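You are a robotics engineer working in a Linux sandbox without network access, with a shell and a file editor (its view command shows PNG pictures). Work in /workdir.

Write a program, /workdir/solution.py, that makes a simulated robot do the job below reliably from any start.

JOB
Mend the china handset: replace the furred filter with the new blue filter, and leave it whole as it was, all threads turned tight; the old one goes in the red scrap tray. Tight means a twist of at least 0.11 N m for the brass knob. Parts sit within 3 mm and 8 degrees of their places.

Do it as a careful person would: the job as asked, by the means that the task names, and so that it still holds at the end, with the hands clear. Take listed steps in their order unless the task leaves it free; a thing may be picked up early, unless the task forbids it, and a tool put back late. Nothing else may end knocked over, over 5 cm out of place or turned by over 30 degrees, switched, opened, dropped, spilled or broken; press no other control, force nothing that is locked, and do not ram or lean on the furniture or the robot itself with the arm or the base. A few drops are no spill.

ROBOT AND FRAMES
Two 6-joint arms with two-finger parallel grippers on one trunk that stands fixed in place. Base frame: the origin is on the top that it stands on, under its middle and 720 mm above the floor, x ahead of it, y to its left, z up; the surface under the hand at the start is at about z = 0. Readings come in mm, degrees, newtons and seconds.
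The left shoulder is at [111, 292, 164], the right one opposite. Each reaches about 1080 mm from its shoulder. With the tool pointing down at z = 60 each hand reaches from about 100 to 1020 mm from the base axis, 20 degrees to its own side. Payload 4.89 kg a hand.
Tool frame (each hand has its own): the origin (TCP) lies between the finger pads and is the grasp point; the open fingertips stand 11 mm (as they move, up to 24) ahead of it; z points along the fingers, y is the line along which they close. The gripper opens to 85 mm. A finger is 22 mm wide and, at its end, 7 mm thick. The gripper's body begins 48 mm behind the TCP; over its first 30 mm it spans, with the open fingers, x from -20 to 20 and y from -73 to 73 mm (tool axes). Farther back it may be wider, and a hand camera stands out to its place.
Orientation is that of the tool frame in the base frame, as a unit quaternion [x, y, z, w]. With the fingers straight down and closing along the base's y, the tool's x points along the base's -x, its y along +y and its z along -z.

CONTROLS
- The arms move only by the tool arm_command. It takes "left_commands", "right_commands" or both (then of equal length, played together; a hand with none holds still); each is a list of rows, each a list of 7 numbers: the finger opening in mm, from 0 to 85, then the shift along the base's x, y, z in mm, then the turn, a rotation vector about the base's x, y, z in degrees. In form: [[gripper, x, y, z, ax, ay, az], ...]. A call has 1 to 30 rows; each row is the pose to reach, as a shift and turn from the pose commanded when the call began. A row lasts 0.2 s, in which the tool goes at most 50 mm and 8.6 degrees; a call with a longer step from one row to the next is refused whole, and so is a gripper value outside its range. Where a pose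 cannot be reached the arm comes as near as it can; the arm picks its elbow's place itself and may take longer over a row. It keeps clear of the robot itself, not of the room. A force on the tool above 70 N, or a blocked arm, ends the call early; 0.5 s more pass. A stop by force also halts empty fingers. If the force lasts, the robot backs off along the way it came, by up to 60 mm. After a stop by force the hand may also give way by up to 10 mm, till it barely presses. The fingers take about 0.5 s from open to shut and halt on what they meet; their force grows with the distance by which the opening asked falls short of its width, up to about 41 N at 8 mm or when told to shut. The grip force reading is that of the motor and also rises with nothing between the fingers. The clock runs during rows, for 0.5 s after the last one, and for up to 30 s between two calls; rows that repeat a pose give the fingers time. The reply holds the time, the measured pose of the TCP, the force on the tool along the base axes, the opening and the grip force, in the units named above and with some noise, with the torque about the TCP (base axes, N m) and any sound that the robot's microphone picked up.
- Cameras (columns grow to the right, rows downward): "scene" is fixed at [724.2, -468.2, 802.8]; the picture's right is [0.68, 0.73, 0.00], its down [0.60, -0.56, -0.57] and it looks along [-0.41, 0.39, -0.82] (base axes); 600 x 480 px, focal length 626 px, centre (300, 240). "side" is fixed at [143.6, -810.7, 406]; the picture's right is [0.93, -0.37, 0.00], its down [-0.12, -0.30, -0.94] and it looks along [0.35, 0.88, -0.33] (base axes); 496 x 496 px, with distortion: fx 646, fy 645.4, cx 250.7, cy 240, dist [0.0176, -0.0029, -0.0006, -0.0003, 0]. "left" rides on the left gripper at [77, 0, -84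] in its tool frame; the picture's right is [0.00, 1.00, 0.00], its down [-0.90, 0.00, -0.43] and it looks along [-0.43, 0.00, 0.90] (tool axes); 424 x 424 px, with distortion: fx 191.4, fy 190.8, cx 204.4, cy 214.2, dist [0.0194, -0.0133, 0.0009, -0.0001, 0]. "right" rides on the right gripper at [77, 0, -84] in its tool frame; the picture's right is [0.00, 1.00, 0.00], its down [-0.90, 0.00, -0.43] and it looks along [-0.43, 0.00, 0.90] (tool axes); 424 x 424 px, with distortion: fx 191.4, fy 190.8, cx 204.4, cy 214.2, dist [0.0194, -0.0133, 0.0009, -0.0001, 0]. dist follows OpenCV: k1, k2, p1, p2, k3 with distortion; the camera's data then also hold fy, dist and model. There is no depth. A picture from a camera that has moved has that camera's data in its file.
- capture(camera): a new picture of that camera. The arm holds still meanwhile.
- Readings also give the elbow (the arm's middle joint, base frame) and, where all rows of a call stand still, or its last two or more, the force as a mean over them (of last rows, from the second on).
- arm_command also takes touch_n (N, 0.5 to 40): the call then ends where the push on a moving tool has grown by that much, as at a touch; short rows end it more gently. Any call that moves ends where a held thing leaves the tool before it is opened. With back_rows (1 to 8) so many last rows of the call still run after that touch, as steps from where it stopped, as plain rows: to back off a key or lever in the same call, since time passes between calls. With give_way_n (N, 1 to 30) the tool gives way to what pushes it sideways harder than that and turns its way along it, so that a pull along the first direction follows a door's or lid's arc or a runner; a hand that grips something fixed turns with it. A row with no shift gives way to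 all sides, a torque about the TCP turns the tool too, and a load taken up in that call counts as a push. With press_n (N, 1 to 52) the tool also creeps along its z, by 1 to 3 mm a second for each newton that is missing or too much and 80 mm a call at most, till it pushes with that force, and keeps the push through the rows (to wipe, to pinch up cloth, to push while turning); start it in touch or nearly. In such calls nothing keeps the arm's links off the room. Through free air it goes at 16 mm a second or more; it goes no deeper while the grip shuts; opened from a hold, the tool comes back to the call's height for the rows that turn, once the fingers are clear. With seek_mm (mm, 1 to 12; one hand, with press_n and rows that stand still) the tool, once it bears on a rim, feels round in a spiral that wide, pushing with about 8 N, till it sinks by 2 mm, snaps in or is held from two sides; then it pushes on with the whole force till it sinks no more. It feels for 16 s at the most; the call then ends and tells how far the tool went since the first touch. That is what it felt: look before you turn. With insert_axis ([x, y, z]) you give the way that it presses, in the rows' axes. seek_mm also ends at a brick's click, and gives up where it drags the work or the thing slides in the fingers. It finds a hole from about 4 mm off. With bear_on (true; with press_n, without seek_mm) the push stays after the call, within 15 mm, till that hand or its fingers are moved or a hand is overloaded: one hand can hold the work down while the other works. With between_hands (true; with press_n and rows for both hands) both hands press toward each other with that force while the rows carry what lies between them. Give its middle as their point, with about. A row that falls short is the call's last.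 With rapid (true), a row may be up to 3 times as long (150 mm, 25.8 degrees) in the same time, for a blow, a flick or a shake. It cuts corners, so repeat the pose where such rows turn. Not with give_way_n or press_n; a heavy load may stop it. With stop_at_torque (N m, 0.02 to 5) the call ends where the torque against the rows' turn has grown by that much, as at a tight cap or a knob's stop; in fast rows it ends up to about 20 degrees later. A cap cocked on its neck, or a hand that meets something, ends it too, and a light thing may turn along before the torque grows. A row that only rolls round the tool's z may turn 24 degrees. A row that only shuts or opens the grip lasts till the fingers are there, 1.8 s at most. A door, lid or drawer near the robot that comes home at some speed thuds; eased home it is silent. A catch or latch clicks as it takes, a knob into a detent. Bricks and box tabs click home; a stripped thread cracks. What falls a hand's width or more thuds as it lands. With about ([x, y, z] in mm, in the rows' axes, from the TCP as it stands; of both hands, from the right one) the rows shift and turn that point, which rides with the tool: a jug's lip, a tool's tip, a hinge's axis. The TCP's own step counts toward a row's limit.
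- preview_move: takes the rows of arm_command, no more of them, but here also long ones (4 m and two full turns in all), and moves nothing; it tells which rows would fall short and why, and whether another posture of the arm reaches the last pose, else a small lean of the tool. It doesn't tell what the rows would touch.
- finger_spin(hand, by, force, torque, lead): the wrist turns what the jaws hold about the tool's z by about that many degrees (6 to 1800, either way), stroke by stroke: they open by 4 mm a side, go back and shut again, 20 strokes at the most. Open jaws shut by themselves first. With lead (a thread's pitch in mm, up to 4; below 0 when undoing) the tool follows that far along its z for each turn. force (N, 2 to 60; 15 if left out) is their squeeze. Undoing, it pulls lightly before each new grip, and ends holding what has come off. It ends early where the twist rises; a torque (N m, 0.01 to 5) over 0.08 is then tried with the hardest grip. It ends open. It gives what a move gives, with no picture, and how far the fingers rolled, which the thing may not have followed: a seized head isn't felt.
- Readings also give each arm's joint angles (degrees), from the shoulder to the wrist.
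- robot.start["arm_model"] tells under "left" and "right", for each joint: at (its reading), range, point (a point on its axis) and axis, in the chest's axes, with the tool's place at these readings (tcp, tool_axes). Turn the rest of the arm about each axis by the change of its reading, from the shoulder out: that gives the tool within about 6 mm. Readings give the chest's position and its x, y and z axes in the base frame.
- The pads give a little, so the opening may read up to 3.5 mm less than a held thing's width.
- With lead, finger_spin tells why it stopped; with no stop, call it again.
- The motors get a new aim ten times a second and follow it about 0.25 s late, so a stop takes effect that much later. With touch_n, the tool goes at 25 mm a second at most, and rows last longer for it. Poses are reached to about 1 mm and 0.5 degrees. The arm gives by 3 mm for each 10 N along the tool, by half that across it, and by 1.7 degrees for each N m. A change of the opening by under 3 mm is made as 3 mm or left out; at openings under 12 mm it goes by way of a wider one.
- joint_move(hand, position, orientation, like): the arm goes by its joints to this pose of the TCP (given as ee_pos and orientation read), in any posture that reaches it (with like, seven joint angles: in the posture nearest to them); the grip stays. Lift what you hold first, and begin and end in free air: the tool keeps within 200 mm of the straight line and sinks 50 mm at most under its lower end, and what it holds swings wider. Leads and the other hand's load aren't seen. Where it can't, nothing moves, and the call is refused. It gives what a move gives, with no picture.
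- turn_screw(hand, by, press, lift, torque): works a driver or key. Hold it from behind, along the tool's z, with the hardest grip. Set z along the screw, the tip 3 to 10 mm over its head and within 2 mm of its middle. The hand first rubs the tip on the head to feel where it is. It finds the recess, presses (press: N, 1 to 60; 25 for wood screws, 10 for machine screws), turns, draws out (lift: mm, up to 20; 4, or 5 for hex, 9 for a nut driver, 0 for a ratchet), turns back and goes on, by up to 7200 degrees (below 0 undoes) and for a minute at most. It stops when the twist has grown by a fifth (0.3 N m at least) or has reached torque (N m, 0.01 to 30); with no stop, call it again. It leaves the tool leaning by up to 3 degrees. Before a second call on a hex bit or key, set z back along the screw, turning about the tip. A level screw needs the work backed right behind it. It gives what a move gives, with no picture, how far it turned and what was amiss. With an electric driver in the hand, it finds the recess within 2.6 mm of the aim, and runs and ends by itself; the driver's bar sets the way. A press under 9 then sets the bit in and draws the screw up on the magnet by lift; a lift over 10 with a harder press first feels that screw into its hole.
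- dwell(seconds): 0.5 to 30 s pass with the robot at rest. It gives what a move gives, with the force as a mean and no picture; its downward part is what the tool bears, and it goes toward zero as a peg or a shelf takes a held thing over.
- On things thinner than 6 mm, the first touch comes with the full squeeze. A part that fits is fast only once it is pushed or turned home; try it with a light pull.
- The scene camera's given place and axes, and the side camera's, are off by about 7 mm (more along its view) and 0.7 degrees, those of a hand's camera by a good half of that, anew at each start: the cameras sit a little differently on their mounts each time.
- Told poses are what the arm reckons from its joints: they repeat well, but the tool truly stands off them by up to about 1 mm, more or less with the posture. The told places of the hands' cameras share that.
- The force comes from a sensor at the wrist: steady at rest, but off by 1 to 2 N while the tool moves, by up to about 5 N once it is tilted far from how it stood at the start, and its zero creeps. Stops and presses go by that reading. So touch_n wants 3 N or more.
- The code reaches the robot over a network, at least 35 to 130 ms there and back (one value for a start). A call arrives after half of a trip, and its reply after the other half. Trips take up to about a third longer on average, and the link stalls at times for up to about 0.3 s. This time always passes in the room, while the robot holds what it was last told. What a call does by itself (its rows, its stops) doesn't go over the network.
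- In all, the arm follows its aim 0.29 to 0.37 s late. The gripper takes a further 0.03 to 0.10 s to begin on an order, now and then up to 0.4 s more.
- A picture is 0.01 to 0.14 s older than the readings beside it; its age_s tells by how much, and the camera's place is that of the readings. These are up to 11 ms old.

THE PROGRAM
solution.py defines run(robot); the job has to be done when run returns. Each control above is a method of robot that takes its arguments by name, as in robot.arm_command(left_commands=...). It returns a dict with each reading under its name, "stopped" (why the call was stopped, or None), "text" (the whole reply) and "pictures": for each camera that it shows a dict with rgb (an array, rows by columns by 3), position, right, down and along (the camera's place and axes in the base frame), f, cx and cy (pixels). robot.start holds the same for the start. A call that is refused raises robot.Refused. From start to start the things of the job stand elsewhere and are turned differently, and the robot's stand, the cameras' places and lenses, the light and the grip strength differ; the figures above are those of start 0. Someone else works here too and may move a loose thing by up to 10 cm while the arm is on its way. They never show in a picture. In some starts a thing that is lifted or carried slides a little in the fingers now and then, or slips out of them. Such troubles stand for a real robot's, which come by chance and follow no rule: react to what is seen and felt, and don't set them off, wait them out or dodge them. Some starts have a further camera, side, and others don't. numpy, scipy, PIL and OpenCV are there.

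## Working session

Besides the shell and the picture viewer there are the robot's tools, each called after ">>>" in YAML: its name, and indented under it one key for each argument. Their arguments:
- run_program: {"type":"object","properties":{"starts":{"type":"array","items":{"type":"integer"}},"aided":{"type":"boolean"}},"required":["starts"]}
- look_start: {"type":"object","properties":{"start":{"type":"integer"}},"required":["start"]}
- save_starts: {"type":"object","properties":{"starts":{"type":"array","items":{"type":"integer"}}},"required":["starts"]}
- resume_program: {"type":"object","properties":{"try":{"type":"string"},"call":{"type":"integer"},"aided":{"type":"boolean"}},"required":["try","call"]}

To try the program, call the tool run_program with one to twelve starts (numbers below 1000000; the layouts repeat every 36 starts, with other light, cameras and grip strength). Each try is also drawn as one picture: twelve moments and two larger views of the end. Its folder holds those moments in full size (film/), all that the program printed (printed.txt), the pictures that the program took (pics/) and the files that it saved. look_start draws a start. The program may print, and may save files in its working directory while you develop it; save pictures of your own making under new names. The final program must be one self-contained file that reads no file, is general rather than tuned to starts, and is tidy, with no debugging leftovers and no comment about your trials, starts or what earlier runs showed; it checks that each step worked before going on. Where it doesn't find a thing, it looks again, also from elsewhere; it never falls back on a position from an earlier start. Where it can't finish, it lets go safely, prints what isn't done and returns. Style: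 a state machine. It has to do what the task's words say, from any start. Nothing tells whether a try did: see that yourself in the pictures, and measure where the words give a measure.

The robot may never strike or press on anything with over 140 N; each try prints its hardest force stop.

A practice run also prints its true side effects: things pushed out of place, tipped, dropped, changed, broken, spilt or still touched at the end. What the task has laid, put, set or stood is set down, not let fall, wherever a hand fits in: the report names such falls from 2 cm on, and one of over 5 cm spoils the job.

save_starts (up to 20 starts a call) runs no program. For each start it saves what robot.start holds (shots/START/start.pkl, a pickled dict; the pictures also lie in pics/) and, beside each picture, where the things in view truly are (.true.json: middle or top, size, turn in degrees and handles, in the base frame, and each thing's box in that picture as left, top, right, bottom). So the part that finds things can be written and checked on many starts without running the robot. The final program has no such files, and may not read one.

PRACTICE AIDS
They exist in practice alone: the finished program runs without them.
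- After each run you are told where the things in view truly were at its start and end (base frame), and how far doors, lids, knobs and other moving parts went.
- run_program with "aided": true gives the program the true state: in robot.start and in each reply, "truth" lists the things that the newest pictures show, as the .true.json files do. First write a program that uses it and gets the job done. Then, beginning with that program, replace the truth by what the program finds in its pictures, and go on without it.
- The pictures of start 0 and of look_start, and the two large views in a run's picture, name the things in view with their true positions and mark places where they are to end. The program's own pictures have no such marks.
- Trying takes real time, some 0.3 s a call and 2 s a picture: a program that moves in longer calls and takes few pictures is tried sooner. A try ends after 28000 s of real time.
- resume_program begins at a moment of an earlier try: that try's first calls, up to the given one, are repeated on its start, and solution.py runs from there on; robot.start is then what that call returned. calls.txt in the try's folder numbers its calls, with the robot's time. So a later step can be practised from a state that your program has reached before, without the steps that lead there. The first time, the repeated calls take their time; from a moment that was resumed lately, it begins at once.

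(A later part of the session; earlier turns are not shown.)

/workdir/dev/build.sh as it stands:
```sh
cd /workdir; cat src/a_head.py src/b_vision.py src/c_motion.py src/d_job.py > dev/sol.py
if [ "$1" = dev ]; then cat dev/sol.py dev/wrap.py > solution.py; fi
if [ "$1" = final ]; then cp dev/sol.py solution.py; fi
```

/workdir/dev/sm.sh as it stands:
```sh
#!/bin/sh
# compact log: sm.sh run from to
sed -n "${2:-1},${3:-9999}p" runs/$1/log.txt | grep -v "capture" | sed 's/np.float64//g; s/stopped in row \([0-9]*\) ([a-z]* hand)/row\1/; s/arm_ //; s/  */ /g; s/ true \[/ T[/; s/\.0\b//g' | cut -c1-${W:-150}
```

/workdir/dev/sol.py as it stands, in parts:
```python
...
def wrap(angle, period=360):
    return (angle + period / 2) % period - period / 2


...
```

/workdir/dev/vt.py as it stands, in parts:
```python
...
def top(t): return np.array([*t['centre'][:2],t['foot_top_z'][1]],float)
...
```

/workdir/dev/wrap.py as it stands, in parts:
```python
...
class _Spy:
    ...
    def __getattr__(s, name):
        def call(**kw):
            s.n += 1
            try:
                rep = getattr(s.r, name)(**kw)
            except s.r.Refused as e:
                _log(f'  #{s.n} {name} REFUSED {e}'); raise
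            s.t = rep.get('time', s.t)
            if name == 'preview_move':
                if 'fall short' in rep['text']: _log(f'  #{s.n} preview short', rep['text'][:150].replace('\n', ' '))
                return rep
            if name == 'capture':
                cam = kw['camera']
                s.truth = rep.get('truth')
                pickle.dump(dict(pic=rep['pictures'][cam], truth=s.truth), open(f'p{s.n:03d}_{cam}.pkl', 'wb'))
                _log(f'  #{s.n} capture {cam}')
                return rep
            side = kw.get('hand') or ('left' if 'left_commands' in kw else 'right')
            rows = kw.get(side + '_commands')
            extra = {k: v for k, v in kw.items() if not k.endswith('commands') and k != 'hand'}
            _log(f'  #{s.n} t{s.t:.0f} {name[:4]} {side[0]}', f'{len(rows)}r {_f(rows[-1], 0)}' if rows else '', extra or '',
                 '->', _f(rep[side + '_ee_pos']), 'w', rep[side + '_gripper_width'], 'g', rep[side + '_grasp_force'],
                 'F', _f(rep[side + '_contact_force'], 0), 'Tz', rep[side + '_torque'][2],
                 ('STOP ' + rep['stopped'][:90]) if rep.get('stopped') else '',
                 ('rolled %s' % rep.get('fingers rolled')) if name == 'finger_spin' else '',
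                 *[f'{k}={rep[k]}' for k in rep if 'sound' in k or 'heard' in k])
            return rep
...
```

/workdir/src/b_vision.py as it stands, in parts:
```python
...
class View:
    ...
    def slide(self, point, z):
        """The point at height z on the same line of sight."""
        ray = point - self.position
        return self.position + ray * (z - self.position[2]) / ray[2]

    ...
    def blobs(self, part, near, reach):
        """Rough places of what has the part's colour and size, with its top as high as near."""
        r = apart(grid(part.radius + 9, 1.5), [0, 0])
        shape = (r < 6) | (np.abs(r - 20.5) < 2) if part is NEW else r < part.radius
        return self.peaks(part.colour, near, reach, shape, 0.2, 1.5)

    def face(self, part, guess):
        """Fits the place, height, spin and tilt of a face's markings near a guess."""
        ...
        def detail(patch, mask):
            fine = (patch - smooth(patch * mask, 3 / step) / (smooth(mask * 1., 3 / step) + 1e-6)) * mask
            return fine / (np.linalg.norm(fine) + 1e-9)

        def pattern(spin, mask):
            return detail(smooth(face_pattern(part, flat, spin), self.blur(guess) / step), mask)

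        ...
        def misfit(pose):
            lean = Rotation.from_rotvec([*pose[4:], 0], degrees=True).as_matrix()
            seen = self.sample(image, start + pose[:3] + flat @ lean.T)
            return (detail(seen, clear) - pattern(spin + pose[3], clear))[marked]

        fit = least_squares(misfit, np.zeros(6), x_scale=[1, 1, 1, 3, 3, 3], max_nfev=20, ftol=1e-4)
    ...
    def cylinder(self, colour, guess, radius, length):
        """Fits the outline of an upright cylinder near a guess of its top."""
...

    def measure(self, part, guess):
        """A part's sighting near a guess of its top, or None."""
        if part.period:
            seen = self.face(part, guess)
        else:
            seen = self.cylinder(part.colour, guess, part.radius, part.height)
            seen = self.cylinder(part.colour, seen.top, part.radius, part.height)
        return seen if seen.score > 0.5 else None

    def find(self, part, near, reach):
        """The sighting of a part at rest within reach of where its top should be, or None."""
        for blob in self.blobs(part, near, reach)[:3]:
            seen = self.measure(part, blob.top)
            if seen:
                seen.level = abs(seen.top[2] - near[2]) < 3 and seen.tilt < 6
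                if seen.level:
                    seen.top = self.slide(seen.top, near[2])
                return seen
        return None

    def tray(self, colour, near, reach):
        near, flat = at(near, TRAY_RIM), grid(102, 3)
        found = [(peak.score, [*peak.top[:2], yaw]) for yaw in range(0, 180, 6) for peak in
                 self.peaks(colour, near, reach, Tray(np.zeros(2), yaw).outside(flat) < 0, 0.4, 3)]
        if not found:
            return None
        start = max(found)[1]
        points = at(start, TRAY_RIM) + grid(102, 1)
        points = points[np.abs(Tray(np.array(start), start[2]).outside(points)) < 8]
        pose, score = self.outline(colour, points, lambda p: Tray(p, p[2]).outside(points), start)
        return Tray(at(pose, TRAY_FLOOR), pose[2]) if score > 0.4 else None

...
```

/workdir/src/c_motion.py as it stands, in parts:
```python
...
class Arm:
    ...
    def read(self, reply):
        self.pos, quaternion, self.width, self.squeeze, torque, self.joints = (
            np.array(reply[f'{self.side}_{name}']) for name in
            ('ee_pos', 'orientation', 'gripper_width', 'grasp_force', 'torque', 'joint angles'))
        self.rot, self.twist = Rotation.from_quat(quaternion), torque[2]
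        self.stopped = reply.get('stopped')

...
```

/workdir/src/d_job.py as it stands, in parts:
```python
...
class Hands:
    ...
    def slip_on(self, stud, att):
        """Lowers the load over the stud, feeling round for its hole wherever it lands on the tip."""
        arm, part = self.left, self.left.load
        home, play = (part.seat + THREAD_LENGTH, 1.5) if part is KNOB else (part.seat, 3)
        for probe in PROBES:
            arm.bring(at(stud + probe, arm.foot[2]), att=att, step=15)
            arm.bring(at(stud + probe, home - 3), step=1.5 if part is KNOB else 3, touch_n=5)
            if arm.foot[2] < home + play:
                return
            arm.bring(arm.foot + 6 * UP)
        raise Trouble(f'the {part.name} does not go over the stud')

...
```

```bash
cd /workdir && grep -o "STOP the twist.*" runs/016_start144/log.txt; grep -h "twist at the wrist" -r runs/015_start36/log.txt | cut -c1-400 | tail -2; python3 - <<'E'
p='src/b_vision.py'
s=open(p).read()
s=s.replace("            return (detail(seen, clear) - pattern(spin + pose[3], clear))[marked]\n",
"            return np.append((detail(seen, clear) - pattern(spin + pose[3], clear))[marked], pose[3] / 1000)\n")
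old=s[s.index("    def measure(self, part, guess):"):s.index("    def tray(self, colour")]
new='''    def measure(self, part, guess):
        """A part's sighting near a guess of its top, or None."""
        if part.period:
            seen = self.face(part, guess)
        else:
            seen = self.cylinder(part.colour, guess, part.radius, part.height)
            seen = self.cylinder(part.colour, seen.top, part.radius, part.height)
        if seen.score < 0.5:
            return None
        seen.level = abs(seen.top[2] - guess[2]) < 3 and seen.tilt < 6
        if seen.level:
            seen.top = self.slide(seen.top, guess[2])
        return seen

    def find(self, part, near, reach):
        """The sighting of a part within reach of where its top should be, or None."""
        return next(filter(None, (self.measure(part, blob.top) for blob in self.blobs(part, near, reach)[:3])), None)

'''
s=s.replace(old,new)
open(p,'w').write(s)
p='src/d_job.py'
s=open(p).read()
s=s.replace("else (part.seat, 3)","else (part.seat, 5)")
open(p,'w').write(s)
p='dev/wrap.py'
s=open(p).read()
s=s.replace("rep['stopped'][:90]","rep['stopped'][:(400 if name == 'finger_spin' else 60)]")
open(p,'w').write(s)
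E
sh dev/build.sh dev; cd dev; time python3 t14.py | cut -c1-150
```

```text
STOP the twist at the wrist rose to the torque asked for rolled 43.0
do the twist at the wrist rose to the torque asked for 665.0 6 [297.8 142.9  82.9] 30.4 [-119.3    0.1   -0.5] 567.4
MISS look green0 015_start58/053_look_green.pkl
0.5011526509439302
below black       10 mean [ 0.44 -0.12  0.    0.95  2.85  1.    0.  ] sd [0.5  0.56 0.   0.01 0.34 0.   0.  ] min [0.94] max [3.46]
below green       10 mean [ 0.23 -0.13  0.    0.98  1.01  1.    0.  ] sd [0.28 0.6  0.   0.01 0.54 0.   0.  ] min [0.96] max [2.06]
below knob        10 mean [-0.04 -0.28  0.    0.96  0.22  1.    0.  ] sd [0.72 0.31 0.   0.02 0.16 0.   0.  ] min [0.93] max [0.57]
below new         10 mean [ 0.08 -0.32  0.    0.86  0.    1.    0.  ] sd [0.31 0.36 0.   0.01 0.   0.   0.  ] min [0.84] max [0.]
below rose        10 mean [0.33 0.07 0.   0.9  0.46 1.   0.  ] sd [0.73 0.53 0.   0.03 0.41 0.   0.  ] min [0.85] max [1.18]
handle black      10 mean [-0.25] sd [0.45] min [] max []
handle green      10 mean [-0.23] sd [0.36] min [] max []
handle knob       10 mean [0.07] sd [0.51] min [] max []
handle new        10 mean [-0.1] sd [0.34] min [] max []
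handle rose       10 mean [-0.3] sd [0.55] min [] max []
held black        10 mean [ 0.04  0.01  0.    0.97  0.17  1.   -0.14] sd [0.67 0.25 0.   0.02 0.07 0.   0.26] min [0.93] max [0.33]
held green        10 mean [ 0.28  0.09 -0.    0.94  1.43  1.    3.06] sd [0.59 0.37 0.   0.01 1.25 0.   0.33] min [0.9] max [5.15]
held knob         10 mean [0.26 0.1  0.   0.88 0.   1.   0.  ] sd [0.64 0.32 0.   0.01 0.   0.   0.  ] min [0.86] max [0.]
held new          10 mean [-0.14  0.16  0.    0.96  0.84  1.    0.  ] sd [0.56 0.47 0.   0.01 0.38 0.   0.  ] min [0.94] max [1.42]
held rose         10 mean [ 0.18  0.11  0.    0.95  0.2   1.   -0.13] sd [0.46 0.32 0.   0.01 0.16 0.   0.21] min [0.94] max [0.6]
look black0       10 mean [ 0.01 -0.03  0.    0.97  0.12  1.   -0.08] sd [0.57 0.46 0.   0.01 0.07 0.   0.31] min [0.94] max [0.26]
look black1       10 mean [ 0.04  0.05  0.    0.97  0.15  1.   -0.17] sd [0.66 0.41 0.   0.02 0.1  0.   0.23] min [0.94] max [0.4]
look green0       10 mean [ 0.   -0.02  0.    0.96  1.13  1.    2.87] sd [0.62 0.23 0.   0.01 0.13 0.   0.29] min [0.93] max [1.35]
look green1       10 mean [0.08 0.07 0.   0.96 1.44 1.   3.2 ] sd [0.63 0.3  0.   0.01 0.18 0.   0.33] min [0.94] max [1.82]
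look knob0        10 mean [ 0.04 -0.01  0.    0.83  0.    1.    0.  ] sd [0.42 0.23 0.   0.02 0.   0.   0.  ] min [0.79] max [0.]
look knob1        10 mean [ 0.17 -0.03  0.    0.83  0.    1.    0.  ] sd [0.49 0.21 0.   0.01 0.   0.   0.  ] min [0.81] max [0.]
look new0         15 mean [0.09 0.08 0.   0.95 1.47 1.   0.  ] sd [0.59 0.39 0.   0.07 0.51 0.   0.  ] min [0.67] max [2.42]
look rose0        11 mean [-0.05 -0.07  0.    0.93  0.24  1.   -0.06] sd [0.45 0.36 0.   0.09 0.13 0.   0.13] min [0.63] max [0.59]
look rose1        10 mean [ 0.12  0.14  0.    0.95  0.13  1.   -0.17] sd [0.64 0.32 0.   0.02 0.08 0.   0.23] min [0.91] max [0.26]
on black1         10 mean [ 0.16 -0.01  0.    0.97  0.18  1.   -0.13] sd [0.65 0.26 0.   0.02 0.11 0.   0.23] min [0.94] max [0.39]
on green1         10 mean [-0.03 -0.03  0.    0.96  1.49  1.    3.09] sd [0.43 0.33 0.   0.01 0.37 0.   0.15] min [0.93] max [2.07]
on new1           10 mean [-0.15 -0.01  0.    0.94  1.14  1.    0.  ] sd [0.34 0.28 0.   0.02 0.59 0.   0.  ] min [0.91] max [1.84]
on rose1          10 mean [-0.01 -0.05  0.    0.95  0.21  1.   -0.15] sd [0.68 0.33 0.   0.02 0.11 0.   0.16] min [0.92] max [0.45]
put black0        10 mean [-0.06 -0.05  0.    0.97  0.16  1.   -0.09] sd [0.5  0.49 0.   0.02 0.08 0.   0.3 ] min [0.94] max [0.26]
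put green0        10 mean [-0.02 -0.08  0.    0.96  1.28  1.    3.06] sd [0.57 0.24 0.   0.01 0.29 0.   0.36] min [0.93] max [1.85]
put knob0         10 mean [ 0.08 -0.13  0.    0.84  0.    1.    0.  ] sd [0.49 0.4  0.   0.02 0.   0.   0.  ] min [0.79] max [0.]
put new0          4 mean [0.25 0.28 0.   0.98 1.81 1.   0.  ] sd [0.8  0.64 0.   0.01 0.43 0.   0.  ] min [0.97] max [2.35]
put old0          10 mean [-0.29  0.75  0.    0.75  0.    1.    0.  ] sd [1.02 0.54 0.   0.05 0.   0.   0.  ] min [0.68] max [0.]
put rose0         10 mean [-0.02  0.04  0.    0.96  0.16  1.   -0.08] sd [0.42 0.42 0.   0.02 0.07 0.   0.14] min [0.92] max [0.26]
stud-below black  10 mean [-0.46  0.09  0.    0.86  0.    0.    0.  ] sd [0.44 0.36 0.   0.01 0.   0.   0.  ] min [0.84] max [0.]
stud-below green  10 mean [-0.04  0.03  0.    0.88  0.    0.    0.  ] sd [0.48 0.3  0.   0.02 0.   0.   0.  ] min [0.85] max [0.]
stud-below knob   10 mean [-0.91  0.15  0.    0.84  0.    0.    0.  ] sd [0.26 0.15 0.   0.03 0.   0.   0.  ] min [0.77] max [0.]
stud-below new    10 mean [-0.15  0.22  0.    0.85  0.    0.    0.  ] sd [0.17 0.15 0.   0.01 0.   0.   0.  ] min [0.83] max [0.]
stud-below rose   10 mean [-0.89  0.09  0.    0.82  0.    0.    0.  ] sd [0.34 0.16 0.   0.03 0.   0.   0.  ] min [0.76] max [0.]
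real	2m1.239s
user	2m59.781s
sys	0m0.444s
```

>>> run_program:
  starts: [182,183,184,187,191,193,194,196,201,202,205,214]
  aided: true

```text
start 182: the program ran to its end; ended at 723 s after 265 calls; force stops 0; side effects: none; picture: runs/017_start182/film.png
truly, at the start (base frame, mm): china handset body middle [248.0, -80.0, 33.0], turned -90.0 degrees; blue filter middle [234.0, 224.0, 9.0], turned 36.0 degrees; spray rose middle [248.0, -8.0, 42.0], turned -90.0 degrees; brass knob middle [248.0, -8.0, 64.0], turned -90.0 degrees; scrap top [236.0, -361.0, 4.0], turned -81.0 degrees; tile sponge middle [600.0, -40.0, 277.0]; cleaning sponge middle [600.0, 80.0, 277.0]; bathroom cleaner spray middle [611.0, 200.0, 374.0], turned -180.0 degrees; handset leaflet middle [527.0, -405.0, 133.0], turned -79.0 degrees; red scrap tray middle [236.0, -361.0, 8.0], turned -81.0 degrees
truly, at the end (base frame, mm): china handset body middle [249.0, -79.0, 33.0], turned -90.0 degrees; spray rose middle [248.0, -8.0, 42.0], turned -89.0 degrees; brass knob middle [249.0, -8.0, 64.0], turned -100.0 degrees; furred filter middle [256.0, -353.0, 9.0], turned -71.0 degrees; scrap top [237.0, -361.0, 4.0], turned -81.0 degrees; handset leaflet middle [527.0, -405.0, 133.0], turned -79.0 degrees; red scrap tray middle [237.0, -361.0, 8.0], turned -81.0 degrees; bathroom cleaner spray middle [611.0, 200.0, 374.0], turned -180.0 degrees; white spares tray middle [250.0, 183.0, 8.0], turned -83.0 degrees; tile sponge middle [600.0, -40.0, 277.0]; cleaning sponge middle [600.0, 80.0, 277.0]
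The handset is mended, and the furred filter lies in the scrap tray.
calls 265 time 723.3

start 183: the program ran to its end; ended at 412 s after 138 calls; force stops 0; side effects: hs filter is still touched; picture: runs/017_start183/film.png
truly, at the start (base frame, mm): china handset body middle [248.0, -80.0, 33.0], turned -90.0 degrees; blue filter middle [195.0, 229.0, 5.0], turned -123.0 degrees; spray rose middle [248.0, -8.0, 42.0], turned -90.0 degrees; brass knob middle [248.0, -8.0, 64.0], turned -90.0 degrees; scrap top [268.0, -396.0, 4.0], turned -53.0 degrees; cleaning sponge middle [600.0, 80.0, 277.0]; tile sponge middle [600.0, -40.0, 277.0]; bathroom cleaner spray middle [611.0, 200.0, 374.0], turned -180.0 degrees; handset leaflet middle [528.0, -367.0, 133.0], turned -100.0 degrees; white spares tray middle [307.0, 190.0, 8.0], turned -93.0 degrees
truly, at the end (base frame, mm): china handset body middle [247.0, -79.0, 33.0], turned -89.0 degrees; blue filter middle [194.0, 230.0, 5.0], turned -127.0 degrees; green swirl disc middle [196.0, 133.0, 5.0], turned -89.0 degrees; black nozzle disc middle [376.0, -28.0, 5.0], turned -89.0 degrees; spray rose middle [326.0, 23.0, 16.0], turned -89.0 degrees; brass knob middle [216.0, 72.0, 7.0], turned -87.0 degrees; furred filter middle [288.0, -394.0, 9.0], turned -82.0 degrees; scrap top [268.0, -396.0, 4.0], turned -53.0 degrees; white spares tray middle [307.0, 190.0, 8.0], turned -93.0 degrees; handset leaflet middle [528.0, -367.0, 133.0], turned -100.0 degrees; red scrap tray middle [268.0, -396.0, 8.0], turned -53.0 degrees; tile sponge middle [600.0, -40.0, 277.0]
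fit: there is no room to set the blue filter down
recover: there is no room to set the blue filter down
recover: there is no room to set the blue filter down
recover: there is no room to set the blue filter down
recover: there is no room to set the blue filter down
recover: there is no room to set the blue filter down
recover: there is no room to set the blue filter down
Not done: fitting the blue filter, fitting the green swirl disc, fitting the black nozzle disc, fitting the spray rose, fitting the brass knob, tightening the knob, the last check
calls 138 time 411.7

start 184: the program ran to its end; ended at 695 s after 249 calls; force stops 0; side effects: none; picture: runs/017_start184/film.png
truly, at the start (base frame, mm): china handset body middle [198.0, -130.0, 33.0], turned -90.0 degrees; blue filter middle [146.0, 157.0, 5.0], turned 165.0 degrees; spray rose middle [198.0, -58.0, 42.0], turned -90.0 degrees; brass knob middle [198.0, -58.0, 64.0], turned -90.0 degrees; scrap top [248.0, -433.0, 4.0], turned -97.0 degrees; tile sponge middle [550.0, -90.0, 277.0]; cleaning sponge middle [550.0, 30.0, 277.0]; bathroom cleaner spray middle [561.0, 150.0, 374.0], turned -180.0 degrees; handset leaflet middle [485.0, -403.0, 133.0], turned -88.0 degrees; red scrap tray middle [248.0, -433.0, 8.0], turned -97.0 degrees; white spares tray middle [255.0, 135.0, 8.0], turned -90.0 degrees
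truly, at the end (base frame, mm): china handset body middle [194.0, -130.0, 33.0], turned -84.0 degrees; spray rose middle [187.0, -58.0, 42.0], turned -80.0 degrees; brass knob middle [187.0, -58.0, 64.0], turned -82.0 degrees; furred filter middle [268.0, -434.0, 9.0], turned -91.0 degrees; scrap top [248.0, -433.0, 4.0], turned -97.0 degrees; handset leaflet middle [485.0, -403.0, 133.0], turned -88.0 degrees; red scrap tray middle [248.0, -433.0, 8.0], turned -97.0 degrees; tile sponge middle [550.0, -90.0, 277.0]; white spares tray middle [255.0, 135.0, 8.0], turned -90.0 degrees; cleaning sponge middle [550.0, 30.0, 277.0]
The handset is mended, and the furred filter lies in the scrap tray.
calls 249 time 694.5

start 187: the program ran to its end; ended at 631 s after 321 calls; force stops 0; side effects: none; picture: runs/017_start187/film.png
truly, at the start (base frame, mm): china handset body middle [198.0, -130.0, 33.0], turned -90.0 degrees; blue filter middle [199.0, 194.0, 9.0], turned -114.0 degrees; spray rose middle [198.0, -58.0, 42.0], turned -90.0 degrees; brass knob middle [198.0, -58.0, 64.0], turned -90.0 degrees; scrap top [209.0, -424.0, 4.0], turned -111.0 degrees; cleaning sponge middle [550.0, 30.0, 277.0]; tile sponge middle [550.0, -90.0, 277.0]; bathroom cleaner spray middle [561.0, 150.0, 374.0], turned -180.0 degrees; handset leaflet middle [484.0, -413.0, 133.0], turned -84.0 degrees
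truly, at the end (base frame, mm): china handset body middle [197.0, -132.0, 33.0], turned -87.0 degrees; blue filter middle [263.0, 60.0, 5.0], turned -80.0 degrees; green swirl disc middle [325.0, -78.0, 5.0], turned -88.0 degrees; black nozzle disc middle [195.0, 62.0, 5.0], turned -88.0 degrees; spray rose middle [275.0, -29.0, 16.0], turned -87.0 degrees; brass knob middle [227.0, 22.0, 7.0], turned -86.0 degrees; furred filter middle [230.0, -423.0, 9.0], turned -88.0 degrees; scrap top [209.0, -424.0, 4.0], turned -111.0 degrees; white spares tray middle [199.0, 194.0, 8.0], turned -114.0 degrees; handset leaflet middle [484.0, -413.0, 133.0], turned -84.0 degrees; tile sponge middle [550.0, -90.0, 277.0]; red scrap tray middle [209.0, -424.0, 8.0], turned -111.0 degrees; cleaning sponge middle [550.0, 30.0, 277.0]; bathroom cleaner spray middle [561.0, 150.0, 374.0], turned -180.0 degrees
scrap: the furred filter did not get through: out of reach
Not done: fitting the blue filter, fitting the green swirl disc, fitting the black nozzle disc, fitting the spray rose, fitting the brass knob, tightening the knob, the last check
calls 321 time 631.3

start 191: the program ran to its end; ended at 763 s after 276 calls; force stops 0; side effects: none; picture: runs/017_start191/film.png
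truly, at the start (base frame, mm): china handset body middle [248.0, -80.0, 33.0], turned -90.0 degrees; blue filter middle [287.0, 211.0, 9.0], turned 28.0 degrees; spray rose middle [248.0, -8.0, 42.0], turned -90.0 degrees; brass knob middle [248.0, -8.0, 64.0], turned -90.0 degrees; scrap top [305.0, -351.0, 4.0], turned -76.0 degrees; tile sponge middle [600.0, -40.0, 277.0]; cleaning sponge middle [600.0, 80.0, 277.0]; bathroom cleaner spray middle [611.0, 200.0, 374.0], turned -180.0 degrees; handset leaflet middle [531.0, -398.0, 133.0], turned -81.0 degrees; glass cleaner spray middle [611.0, 330.0, 374.0], turned -180.0 degrees; red scrap tray middle [305.0, -351.0, 8.0], turned -76.0 degrees
truly, at the end (base frame, mm): china handset body middle [248.0, -79.0, 33.0], turned -89.0 degrees; blue filter middle [247.0, -7.0, 31.0], turned -39.0 degrees; spray rose middle [247.0, -7.0, 42.0], turned -88.0 degrees; brass knob middle [247.0, -7.0, 64.0], turned -86.0 degrees; furred filter middle [317.0, -347.0, 9.0], turned -74.0 degrees; scrap top [305.0, -351.0, 4.0], turned -76.0 degrees; glass cleaner spray middle [611.0, 330.0, 374.0], turned -180.0 degrees; handset leaflet middle [531.0, -398.0, 133.0], turned -81.0 degrees; red scrap tray middle [305.0, -351.0, 8.0], turned -76.0 degrees; bathroom cleaner spray middle [611.0, 200.0, 374.0], turned -180.0 degrees; white spares tray middle [300.0, 258.0, 8.0], turned -80.0 degrees; guest towel middle [581.0, 733.0, 341.0], its own corners [[593.0, 596.0, 218.0], [606.0, 867.0, 226.0], [572.0, 865.0, 224.0], [564.0, 600.0, 228.0]], 12% lying open; tile sponge middle [600.0, -40.0, 277.0]; cleaning sponge middle [600.0, 80.0, 277.0]
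The handset is mended, and the furred filter lies in the scrap tray.
calls 276 time 762.9

start 193: the program ran to its end; ended at 754 s after 271 calls; force stops 0; side effects: bathspray was pushed out of place; picture: runs/017_start193/film.png
truly, at the start (base frame, mm): china handset body middle [198.0, -130.0, 33.0], turned -90.0 degrees; blue filter middle [145.0, 162.0, 5.0], turned -125.0 degrees; spray rose middle [198.0, -58.0, 42.0], turned -90.0 degrees; brass knob middle [198.0, -58.0, 64.0], turned -90.0 degrees; scrap top [201.0, -366.0, 4.0], turned -95.0 degrees; tile sponge middle [550.0, -90.0, 277.0]; cleaning sponge middle [550.0, 30.0, 277.0]; bathroom cleaner spray middle [561.0, 150.0, 374.0], turned -180.0 degrees; handset leaflet middle [493.0, -385.0, 133.0], turned -83.0 degrees
truly, at the end (base frame, mm): china handset body middle [194.0, -128.0, 33.0], turned -86.0 degrees; blue filter middle [189.0, -57.0, 31.0], turned -123.0 degrees; spray rose middle [189.0, -56.0, 42.0], turned -84.0 degrees; brass knob middle [189.0, -57.0, 64.0], turned -90.0 degrees; furred filter middle [218.0, -358.0, 9.0], turned -65.0 degrees; scrap top [201.0, -366.0, 4.0], turned -95.0 degrees; handset leaflet middle [493.0, -385.0, 133.0], turned -83.0 degrees; tile sponge middle [550.0, -90.0, 277.0]; red scrap tray middle [201.0, -366.0, 8.0], turned -95.0 degrees; white spares tray middle [254.0, 153.0, 8.0], turned -83.0 degrees; cleaning sponge middle [550.0, 30.0, 277.0]
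The handset is mended, and the furred filter lies in the scrap tray.
calls 271 time 753.9

start 194: the program ran to its end; ended at 755 s after 278 calls; force stops 0; side effects: none; picture: runs/017_start194/film.png
truly, at the start (base frame, mm): china handset body middle [298.0, -30.0, 33.0], turned -90.0 degrees; blue filter middle [290.0, 256.0, 9.0], turned 157.0 degrees; spray rose middle [298.0, 42.0, 42.0], turned -90.0 degrees; brass knob middle [298.0, 42.0, 64.0], turned -90.0 degrees; scrap top [334.0, -339.0, 4.0], turned -124.0 degrees; cleaning sponge middle [650.0, 130.0, 277.0]; bathroom cleaner spray middle [661.0, 250.0, 374.0], turned -180.0 degrees; bathroom cleaner trigger middle [693.0, 250.0, 437.0], turned to -0.0 degrees (shut 0.0, open 22.0); tile sponge middle [650.0, 10.0, 277.0]; glass cleaner spray middle [661.0, 380.0, 374.0], turned -180.0 degrees; handset leaflet middle [580.0, -334.0, 133.0], turned -96.0 degrees; white spares tray middle [321.0, 212.0, 8.0], turned -91.0 degrees; red scrap tray middle [334.0, -339.0, 8.0], turned -124.0 degrees
truly, at the end (base frame, mm): china handset body middle [297.0, -29.0, 33.0], turned -89.0 degrees; blue filter middle [296.0, 43.0, 31.0], turned -155.0 degrees; spray rose middle [296.0, 43.0, 42.0], turned -90.0 degrees; brass knob middle [296.0, 43.0, 64.0], turned -109.0 degrees; furred filter middle [333.0, -338.0, 9.0], turned -84.0 degrees; scrap top [334.0, -339.0, 4.0], turned -124.0 degrees; red scrap tray middle [334.0, -339.0, 8.0], turned -124.0 degrees; glass cleaner spray middle [661.0, 380.0, 374.0], turned -180.0 degrees; handset leaflet middle [580.0, -334.0, 133.0], turned -96.0 degrees; bathroom cleaner spray middle [661.0, 250.0, 374.0], turned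 -180.0 degrees; white spares tray middle [321.0, 212.0, 8.0], turned -91.0 degrees; bathroom cleaner trigger middle [693.0, 250.0, 437.0], turned to -0.0 degrees (shut 0.0, open 22.0); cleaning sponge middle [650.0, 130.0, 277.0]
truly, parts that move: bathroom cleaner trigger turns from 0 (shut) to 22 (open) degrees: -0 at the start, -0 to -0 on the way, -0 at the end
strip: the spray rose has slipped out of the fingers
The handset is mended, and the furred filter lies in the scrap tray.
calls 278 time 755.1

start 196: the program ran to its end; ended at 727 s after 256 calls; force stops 0; side effects: bathspray was pushed out of place; picture: runs/017_start196/film.png
truly, at the start (base frame, mm): china handset body middle [198.0, -130.0, 33.0], turned -90.0 degrees; blue filter middle [201.0, 188.0, 9.0], turned -140.0 degrees; spray rose middle [198.0, -58.0, 42.0], turned -90.0 degrees; brass knob middle [198.0, -58.0, 64.0], turned -90.0 degrees; scrap top [239.0, -424.0, 4.0], turned -121.0 degrees; cleaning sponge middle [550.0, 30.0, 277.0]; tile sponge middle [550.0, -90.0, 277.0]; bathroom cleaner spray middle [561.0, 150.0, 374.0], turned -180.0 degrees; handset leaflet middle [495.0, -423.0, 133.0], turned -89.0 degrees; red scrap tray middle [239.0, -424.0, 8.0], turned -121.0 degrees
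truly, at the end (base frame, mm): china handset body middle [196.0, -129.0, 33.0], turned -88.0 degrees; spray rose middle [193.0, -58.0, 42.0], turned -88.0 degrees; brass knob middle [193.0, -57.0, 64.0], turned -106.0 degrees; furred filter middle [259.0, -423.0, 9.0], turned -90.0 degrees; scrap top [239.0, -424.0, 4.0], turned -121.0 degrees; handset leaflet middle [495.0, -423.0, 133.0], turned -89.0 degrees; red scrap tray middle [239.0, -424.0, 8.0], turned -121.0 degrees; tile sponge middle [550.0, -90.0, 277.0]; white spares tray middle [237.0, 166.0, 8.0], turned -56.0 degrees
The handset is mended, and the furred filter lies in the scrap tray.
calls 256 time 726.7

start 201: the program ran to its end; ended at 160 s after 89 calls; force stops 0; side effects: none; picture: runs/017_start201/film.png
truly, at the start (base frame, mm): china handset body middle [198.0, -130.0, 33.0], turned -90.0 degrees; blue filter middle [206.0, 154.0, 9.0], turned -166.0 degrees; spray rose middle [198.0, -58.0, 42.0], turned -90.0 degrees; brass knob middle [198.0, -58.0, 64.0], turned -90.0 degrees; scrap top [235.0, -409.0, 4.0], turned -113.0 degrees; tile sponge middle [550.0, -90.0, 277.0]; cleaning sponge middle [550.0, 30.0, 277.0]; bathroom cleaner spray middle [561.0, 150.0, 374.0], turned -180.0 degrees; handset leaflet middle [490.0, -392.0, 133.0], turned -83.0 degrees; glass cleaner spray middle [561.0, 280.0, 374.0], turned -180.0 degrees; white spares tray middle [200.0, 112.0, 8.0], turned -84.0 degrees
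truly, at the end (base frame, mm): china handset body middle [198.0, -130.0, 33.0], turned -90.0 degrees; blue filter middle [206.0, 154.0, 9.0], turned -166.0 degrees; spray rose middle [198.0, -58.0, 42.0], turned -90.0 degrees; brass knob middle [198.0, -58.0, 64.0], turned -90.0 degrees; scrap top [235.0, -409.0, 4.0], turned -113.0 degrees; white spares tray middle [200.0, 112.0, 8.0], turned -84.0 degrees; glass cleaner spray middle [561.0, 280.0, 374.0], turned -180.0 degrees; guest towel middle [531.0, 683.0, 341.0], its own corners [[543.0, 546.0, 218.0], [556.0, 817.0, 226.0], [522.0, 815.0, 224.0], [514.0, 550.0, 228.0]], 12% lying open; bathroom cleaner spray middle [561.0, 150.0, 374.0], turned -180.0 degrees; red scrap tray middle [235.0, -409.0, 8.0], turned -113.0 degrees; tile sponge middle [550.0, -90.0, 277.0]; cleaning sponge middle [550.0, 30.0, 277.0]; handset leaflet middle [490.0, -392.0, 133.0], turned -83.0 degrees
survey: the rose was lost from view
survey: the rose was lost from view
survey: the rose was lost from view
survey: the rose was lost from view
survey: the rose was lost from view
survey: the rose was lost from view
Not done: scrapping the furred filter, fitting the blue filter, tightening the knob, the last check
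calls 89 time 159.6

start 202: the program ran to its end; ended at 737 s after 273 calls; force stops 0; side effects: none; picture: runs/017_start202/film.png
truly, at the start (base frame, mm): china handset body middle [298.0, -30.0, 33.0], turned -90.0 degrees; blue filter middle [251.0, 282.0, 5.0], turned 144.0 degrees; spray rose middle [298.0, 42.0, 42.0], turned -90.0 degrees; brass knob middle [298.0, 42.0, 64.0], turned -90.0 degrees; scrap top [287.0, -277.0, 4.0], turned -110.0 degrees; cleaning sponge middle [650.0, 130.0, 277.0]; bathroom cleaner spray middle [661.0, 250.0, 374.0], turned -180.0 degrees; tile sponge middle [650.0, 10.0, 277.0]; glass cleaner spray middle [661.0, 380.0, 374.0], turned -180.0 degrees; handset leaflet middle [579.0, -325.0, 133.0], turned -100.0 degrees; white spares tray middle [357.0, 206.0, 8.0], turned -84.0 degrees; red scrap tray middle [287.0, -277.0, 8.0], turned -110.0 degrees
truly, at the end (base frame, mm): china handset body middle [300.0, -29.0, 33.0], turned -90.0 degrees; blue filter middle [300.0, 42.0, 31.0], turned 145.0 degrees; spray rose middle [300.0, 43.0, 42.0], turned -89.0 degrees; brass knob middle [300.0, 42.0, 64.0], turned -102.0 degrees; furred filter middle [287.0, -277.0, 9.0], turned -89.0 degrees; scrap top [287.0, -277.0, 4.0], turned -110.0 degrees; red scrap tray middle [287.0, -277.0, 8.0], turned -110.0 degrees; handset leaflet middle [579.0, -325.0, 133.0], turned -100.0 degrees; bathroom cleaner spray middle [661.0, 250.0, 374.0], turned -180.0 degrees; white spares tray middle [357.0, 206.0, 8.0], turned -84.0 degrees; cleaning sponge middle [650.0, 130.0, 277.0]
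The handset is mended, and the furred filter lies in the scrap tray.
calls 273 time 737.0

start 205: the program ran to its end; ended at 742 s after 269 calls; force stops 0; side effects: none; picture: runs/017_start205/film.png
truly, at the start (base frame, mm): china handset body middle [248.0, -80.0, 33.0], turned -90.0 degrees; blue filter middle [263.0, 262.0, 9.0], turned 101.0 degrees; spray rose middle [248.0, -8.0, 42.0], turned -90.0 degrees; brass knob middle [248.0, -8.0, 64.0], turned -90.0 degrees; scrap top [266.0, -378.0, 4.0], turned -127.0 degrees; cleaning sponge middle [600.0, 80.0, 277.0]; bathroom cleaner spray middle [611.0, 200.0, 374.0], turned -180.0 degrees; tile sponge middle [600.0, -40.0, 277.0]; bathroom cleaner trigger middle [643.0, 200.0, 437.0], turned to -0.0 degrees (shut 0.0, open 22.0); handset leaflet middle [541.0, -406.0, 133.0], turned -94.0 degrees; glass cleaner spray middle [611.0, 330.0, 374.0], turned -180.0 degrees; red scrap tray middle [266.0, -378.0, 8.0], turned -127.0 degrees
truly, at the end (base frame, mm): china handset body middle [249.0, -79.0, 33.0], turned -89.0 degrees; blue filter middle [249.0, -8.0, 31.0], turned 100.0 degrees; spray rose middle [249.0, -8.0, 42.0], turned -89.0 degrees; brass knob middle [248.0, -8.0, 64.0], turned -106.0 degrees; furred filter middle [287.0, -374.0, 9.0], turned -78.0 degrees; scrap top [266.0, -378.0, 4.0], turned -127.0 degrees; glass cleaner spray middle [611.0, 330.0, 374.0], turned -180.0 degrees; handset leaflet middle [541.0, -406.0, 133.0], turned -94.0 degrees; red scrap tray middle [266.0, -378.0, 8.0], turned -127.0 degrees; bathroom cleaner spray middle [611.0, 200.0, 374.0], turned -180.0 degrees; white spares tray middle [254.0, 234.0, 8.0], turned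 -99.0 degrees; guest towel middle [581.0, 733.0, 341.0], its own corners [[593.0, 596.0, 218.0], [606.0, 867.0, 226.0], [572.0, 865.0, 224.0], [564.0, 600.0, 228.0]], 12% lying open; tile sponge middle [600.0, -40.0, 277.0]; cleaning sponge middle [600.0, 80.0, 277.0]
truly, parts that move: bathroom cleaner trigger turns from 0 (shut) to 22 (open) degrees: -0 at the start, -0 to -0 on the way, -0 at the end
The handset is mended, and the furred filter lies in the scrap tray.
calls 269 time 742.4

start 214: the program ran to its end; ended at 749 s after 261 calls; force stops 0; side effects: none; picture: runs/017_start214/film.png
truly, at the start (base frame, mm): china handset body middle [198.0, -130.0, 33.0], turned -90.0 degrees; blue filter middle [242.0, 188.0, 9.0], turned 176.0 degrees; spray rose middle [198.0, -58.0, 42.0], turned -90.0 degrees; brass knob middle [198.0, -58.0, 64.0], turned -90.0 degrees; scrap top [242.0, -436.0, 4.0], turned -120.0 degrees; tile sponge middle [550.0, -90.0, 277.0]; cleaning sponge middle [550.0, 30.0, 277.0]; bathroom cleaner spray middle [561.0, 150.0, 374.0], turned -180.0 degrees; handset leaflet middle [474.0, -400.0, 133.0], turned -99.0 degrees; glass cleaner spray middle [561.0, 280.0, 374.0], turned -180.0 degrees; red scrap tray middle [242.0, -436.0, 8.0], turned -120.0 degrees; white spares tray middle [250.0, 147.0, 8.0], turned -82.0 degrees
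truly, at the end (base frame, mm): china handset body middle [198.0, -129.0, 33.0], turned -88.0 degrees; blue filter middle [196.0, -58.0, 31.0], turned -110.0 degrees; spray rose middle [196.0, -57.0, 42.0], turned -87.0 degrees; brass knob middle [195.0, -58.0, 64.0], turned -100.0 degrees; furred filter middle [263.0, -438.0, 9.0], turned -93.0 degrees; scrap top [242.0, -436.0, 4.0], turned -120.0 degrees; glass cleaner spray middle [561.0, 280.0, 374.0], turned -180.0 degrees; handset leaflet middle [474.0, -400.0, 133.0], turned -99.0 degrees; guest towel middle [531.0, 683.0, 341.0], its own corners [[543.0, 546.0, 218.0], [556.0, 817.0, 226.0], [522.0, 815.0, 224.0], [514.0, 550.0, 228.0]], 12% lying open; red scrap tray middle [242.0, -436.0, 8.0], turned -120.0 degrees; tile sponge middle [550.0, -90.0, 277.0]; bathroom cleaner spray middle [561.0, 150.0, 374.0], turned -180.0 degrees; white spares tray middle [250.0, 147.0, 8.0], turned -82.0 degrees; cleaning sponge middle [550.0, 30.0, 277.0]
The handset is mended, and the furred filter lies in the scrap tray.
calls 261 time 749.1
```

```bash
cd /workdir; ls runs/017_start193/film | head -20; W=125 dev/sm.sh 017_start193 1 75 | grep -v measure | head -48
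```

```text
00_0s.png
01_21s.png
02_46s.png
03_67s.png
04_87s.png
05_220s.png
06_311s.png
07_366s.png
08_431s.png
09_506s.png
10_644s.png
11_754s.png
* survey
 #1 t1 l 2r [85 0 0 26 0 0 0] -> [558.1 -54.7 339.8] w 85.3 g 0.2 F [-1 -0 -1] Tz -0.01 
 #2 t4 l 13r [85 -208 475 -40 0 0 0] -> [349.9 419.8 299.7] w 85.3 g 0.1 F [0 -1 -1] Tz -0.01 
 #3 t7 r 8r [85 -184 230 -52 -0 0 0] -> [339.3 -339.9 299.9] w 85.3 g 0 F [0 -0 -0] Tz 0 
* search left spray rose [250 40 57]
 #4 t10 l 10r [85 -40 -380 -100 0 0 0] -> [310.3 40 200.1] w 85.3 g 0 F [-0 0 -0] Tz 0.01 
 #6 t12 l 5r [85 -107 -94 -95 0 0 0] -> [202.9 -54.2 104.9] w 85.3 g 0.1 F [0 0 -1] Tz 0.01 
* calibrate right
 #8 t16 l 13r [85 147 474 195 0 0 0] -> [350.1 420.2 299.8] w 85.3 g 0.1 F [0 -1 -0] Tz -0.01 
 #9 t19 r 10r [85 -138 284 -195 0 0 0] -> [200.9 -55.9 104.8] w 85.3 g 0 F [0 -0 0] Tz 0.01 
 #11 t21 r 4r [85 61 -4 115 0 0 0] -> [262.7 -59.7 220.3] w 85.3 g 0 F [-0 0 0] Tz -0.02 
 #13 t26 r 13r [85 -60 -20 -115 0 0 -90] -> [202.8 -79.6 104.8] w 85.3 g 0 F [0 0 0] Tz 0.01 
 #15 t30 r 13r [85 0 20 0 0 0 90] -> [203.3 -58.7 104.6] w 85.3 g 0.1 F [-0 -0 -1] Tz 0.01 
 #17 t34 r 13r [85 -0 20 0 0 0 90] -> [202.6 -38.9 105] w 85.3 g 0 F [-0 -0 0] Tz 0 
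 = mount [1.39 -4.88 -1.90 0.30 -0.14 -0.23] [197.9 -57.3 0]
* find_tray right
 #19 t39 r 13r [85 111 -298 95 0 0 -90] -> [314.1 -337.1 200.4] w 85.3 g 0.1 F [0 0 0] Tz 0.01 
 #21 t40 r 2r [85 7 -27 -0 0 0 0] -> [320.8 -364.5 200.5] w 85.3 g 0.1 F [0 0 -0] Tz 0.01 
 = find_tray [200.5 -364.9 4] 85.4
* calibrate left
 #23 t42 r 4r [85 19 25 100 0 0 0] -> [340.1 -340.3 299.7] w 85.3 g 0.1 F [0 0 0] Tz -0.02 
 #24 t46 l 13r [85 -152 -477 -195 0 0 0] -> [197.9 -57 104.9] w 85.3 g 0 F [0 -0 -0] Tz 0 
 #26 t48 l 4r [85 64 1 115 0 0 0] -> [261.4 -55.3 220] w 85.3 g 0 F [-0 -0 -0] Tz -0.02 
 #28 t53 l 13r [85 -60 -20 -115 0 0 -90] -> [201.6 -76.4 105] w 85.3 g 0 F [-0 0 -0] Tz 0 
 #30 t57 l 13r [85 -0 20 0 0 0 90] -> [202 -55.5 104.6] w 85.3 g 0.1 F [-0 -1 -0] Tz 0.01 
 #32 t61 l 13r [85 -0 20 0 0 0 90] -> [201.6 -35.3 105.8] w 85.3 g 0 F [0 -1 0] Tz 0 
 = mount [-3.40 -1.23 -5.84 -0.10 -0.19 -0.25] [197.7 -58.6 0]
* find_tray left
 #34 t66 l 13r [85 86 257 95 0 0 -90] -> [287.3 221.7 200] w 85.3 g 0 F [-0 -0 -0] Tz 0 
 #36 t67 l 3r [85 27 -69 0 0 0 0] -> [314.4 151.8 199.5] w 85.3 g 0.1 F [-1 1 -0] Tz 0.01 
 = find_tray [254.3 152.1 4] 97.2
* search left blue filter [254.3 152.1 13]
 #38 t69 l 2r [85 -0 -0 0 0 0 0] -> [314.4 152 200.4] w 85.3 g 0.1 F [-1 0 -1] Tz 0 
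 #40 t71 l 5r [85 -134 9 -95 0 0 0] -> [180.1 161.8 105.4] w 85.3 g 0.1 F [0 -0 -1] Tz 0.01 
 #42 t73 l 6r [85 18 -220 -0 0 0 0] -> [197.6 -58.5 104.7] w 85.3 g 0.1 F [0 0 -0] Tz 0.01 
* unscrew
 #45 t76 l 2r [85 -0 -0 0 0 0 0] -> [197.7 -58.3 104.9] w 85.3 g 0.1 F [0 -0 0] Tz 0.01 
* steady_handle
```

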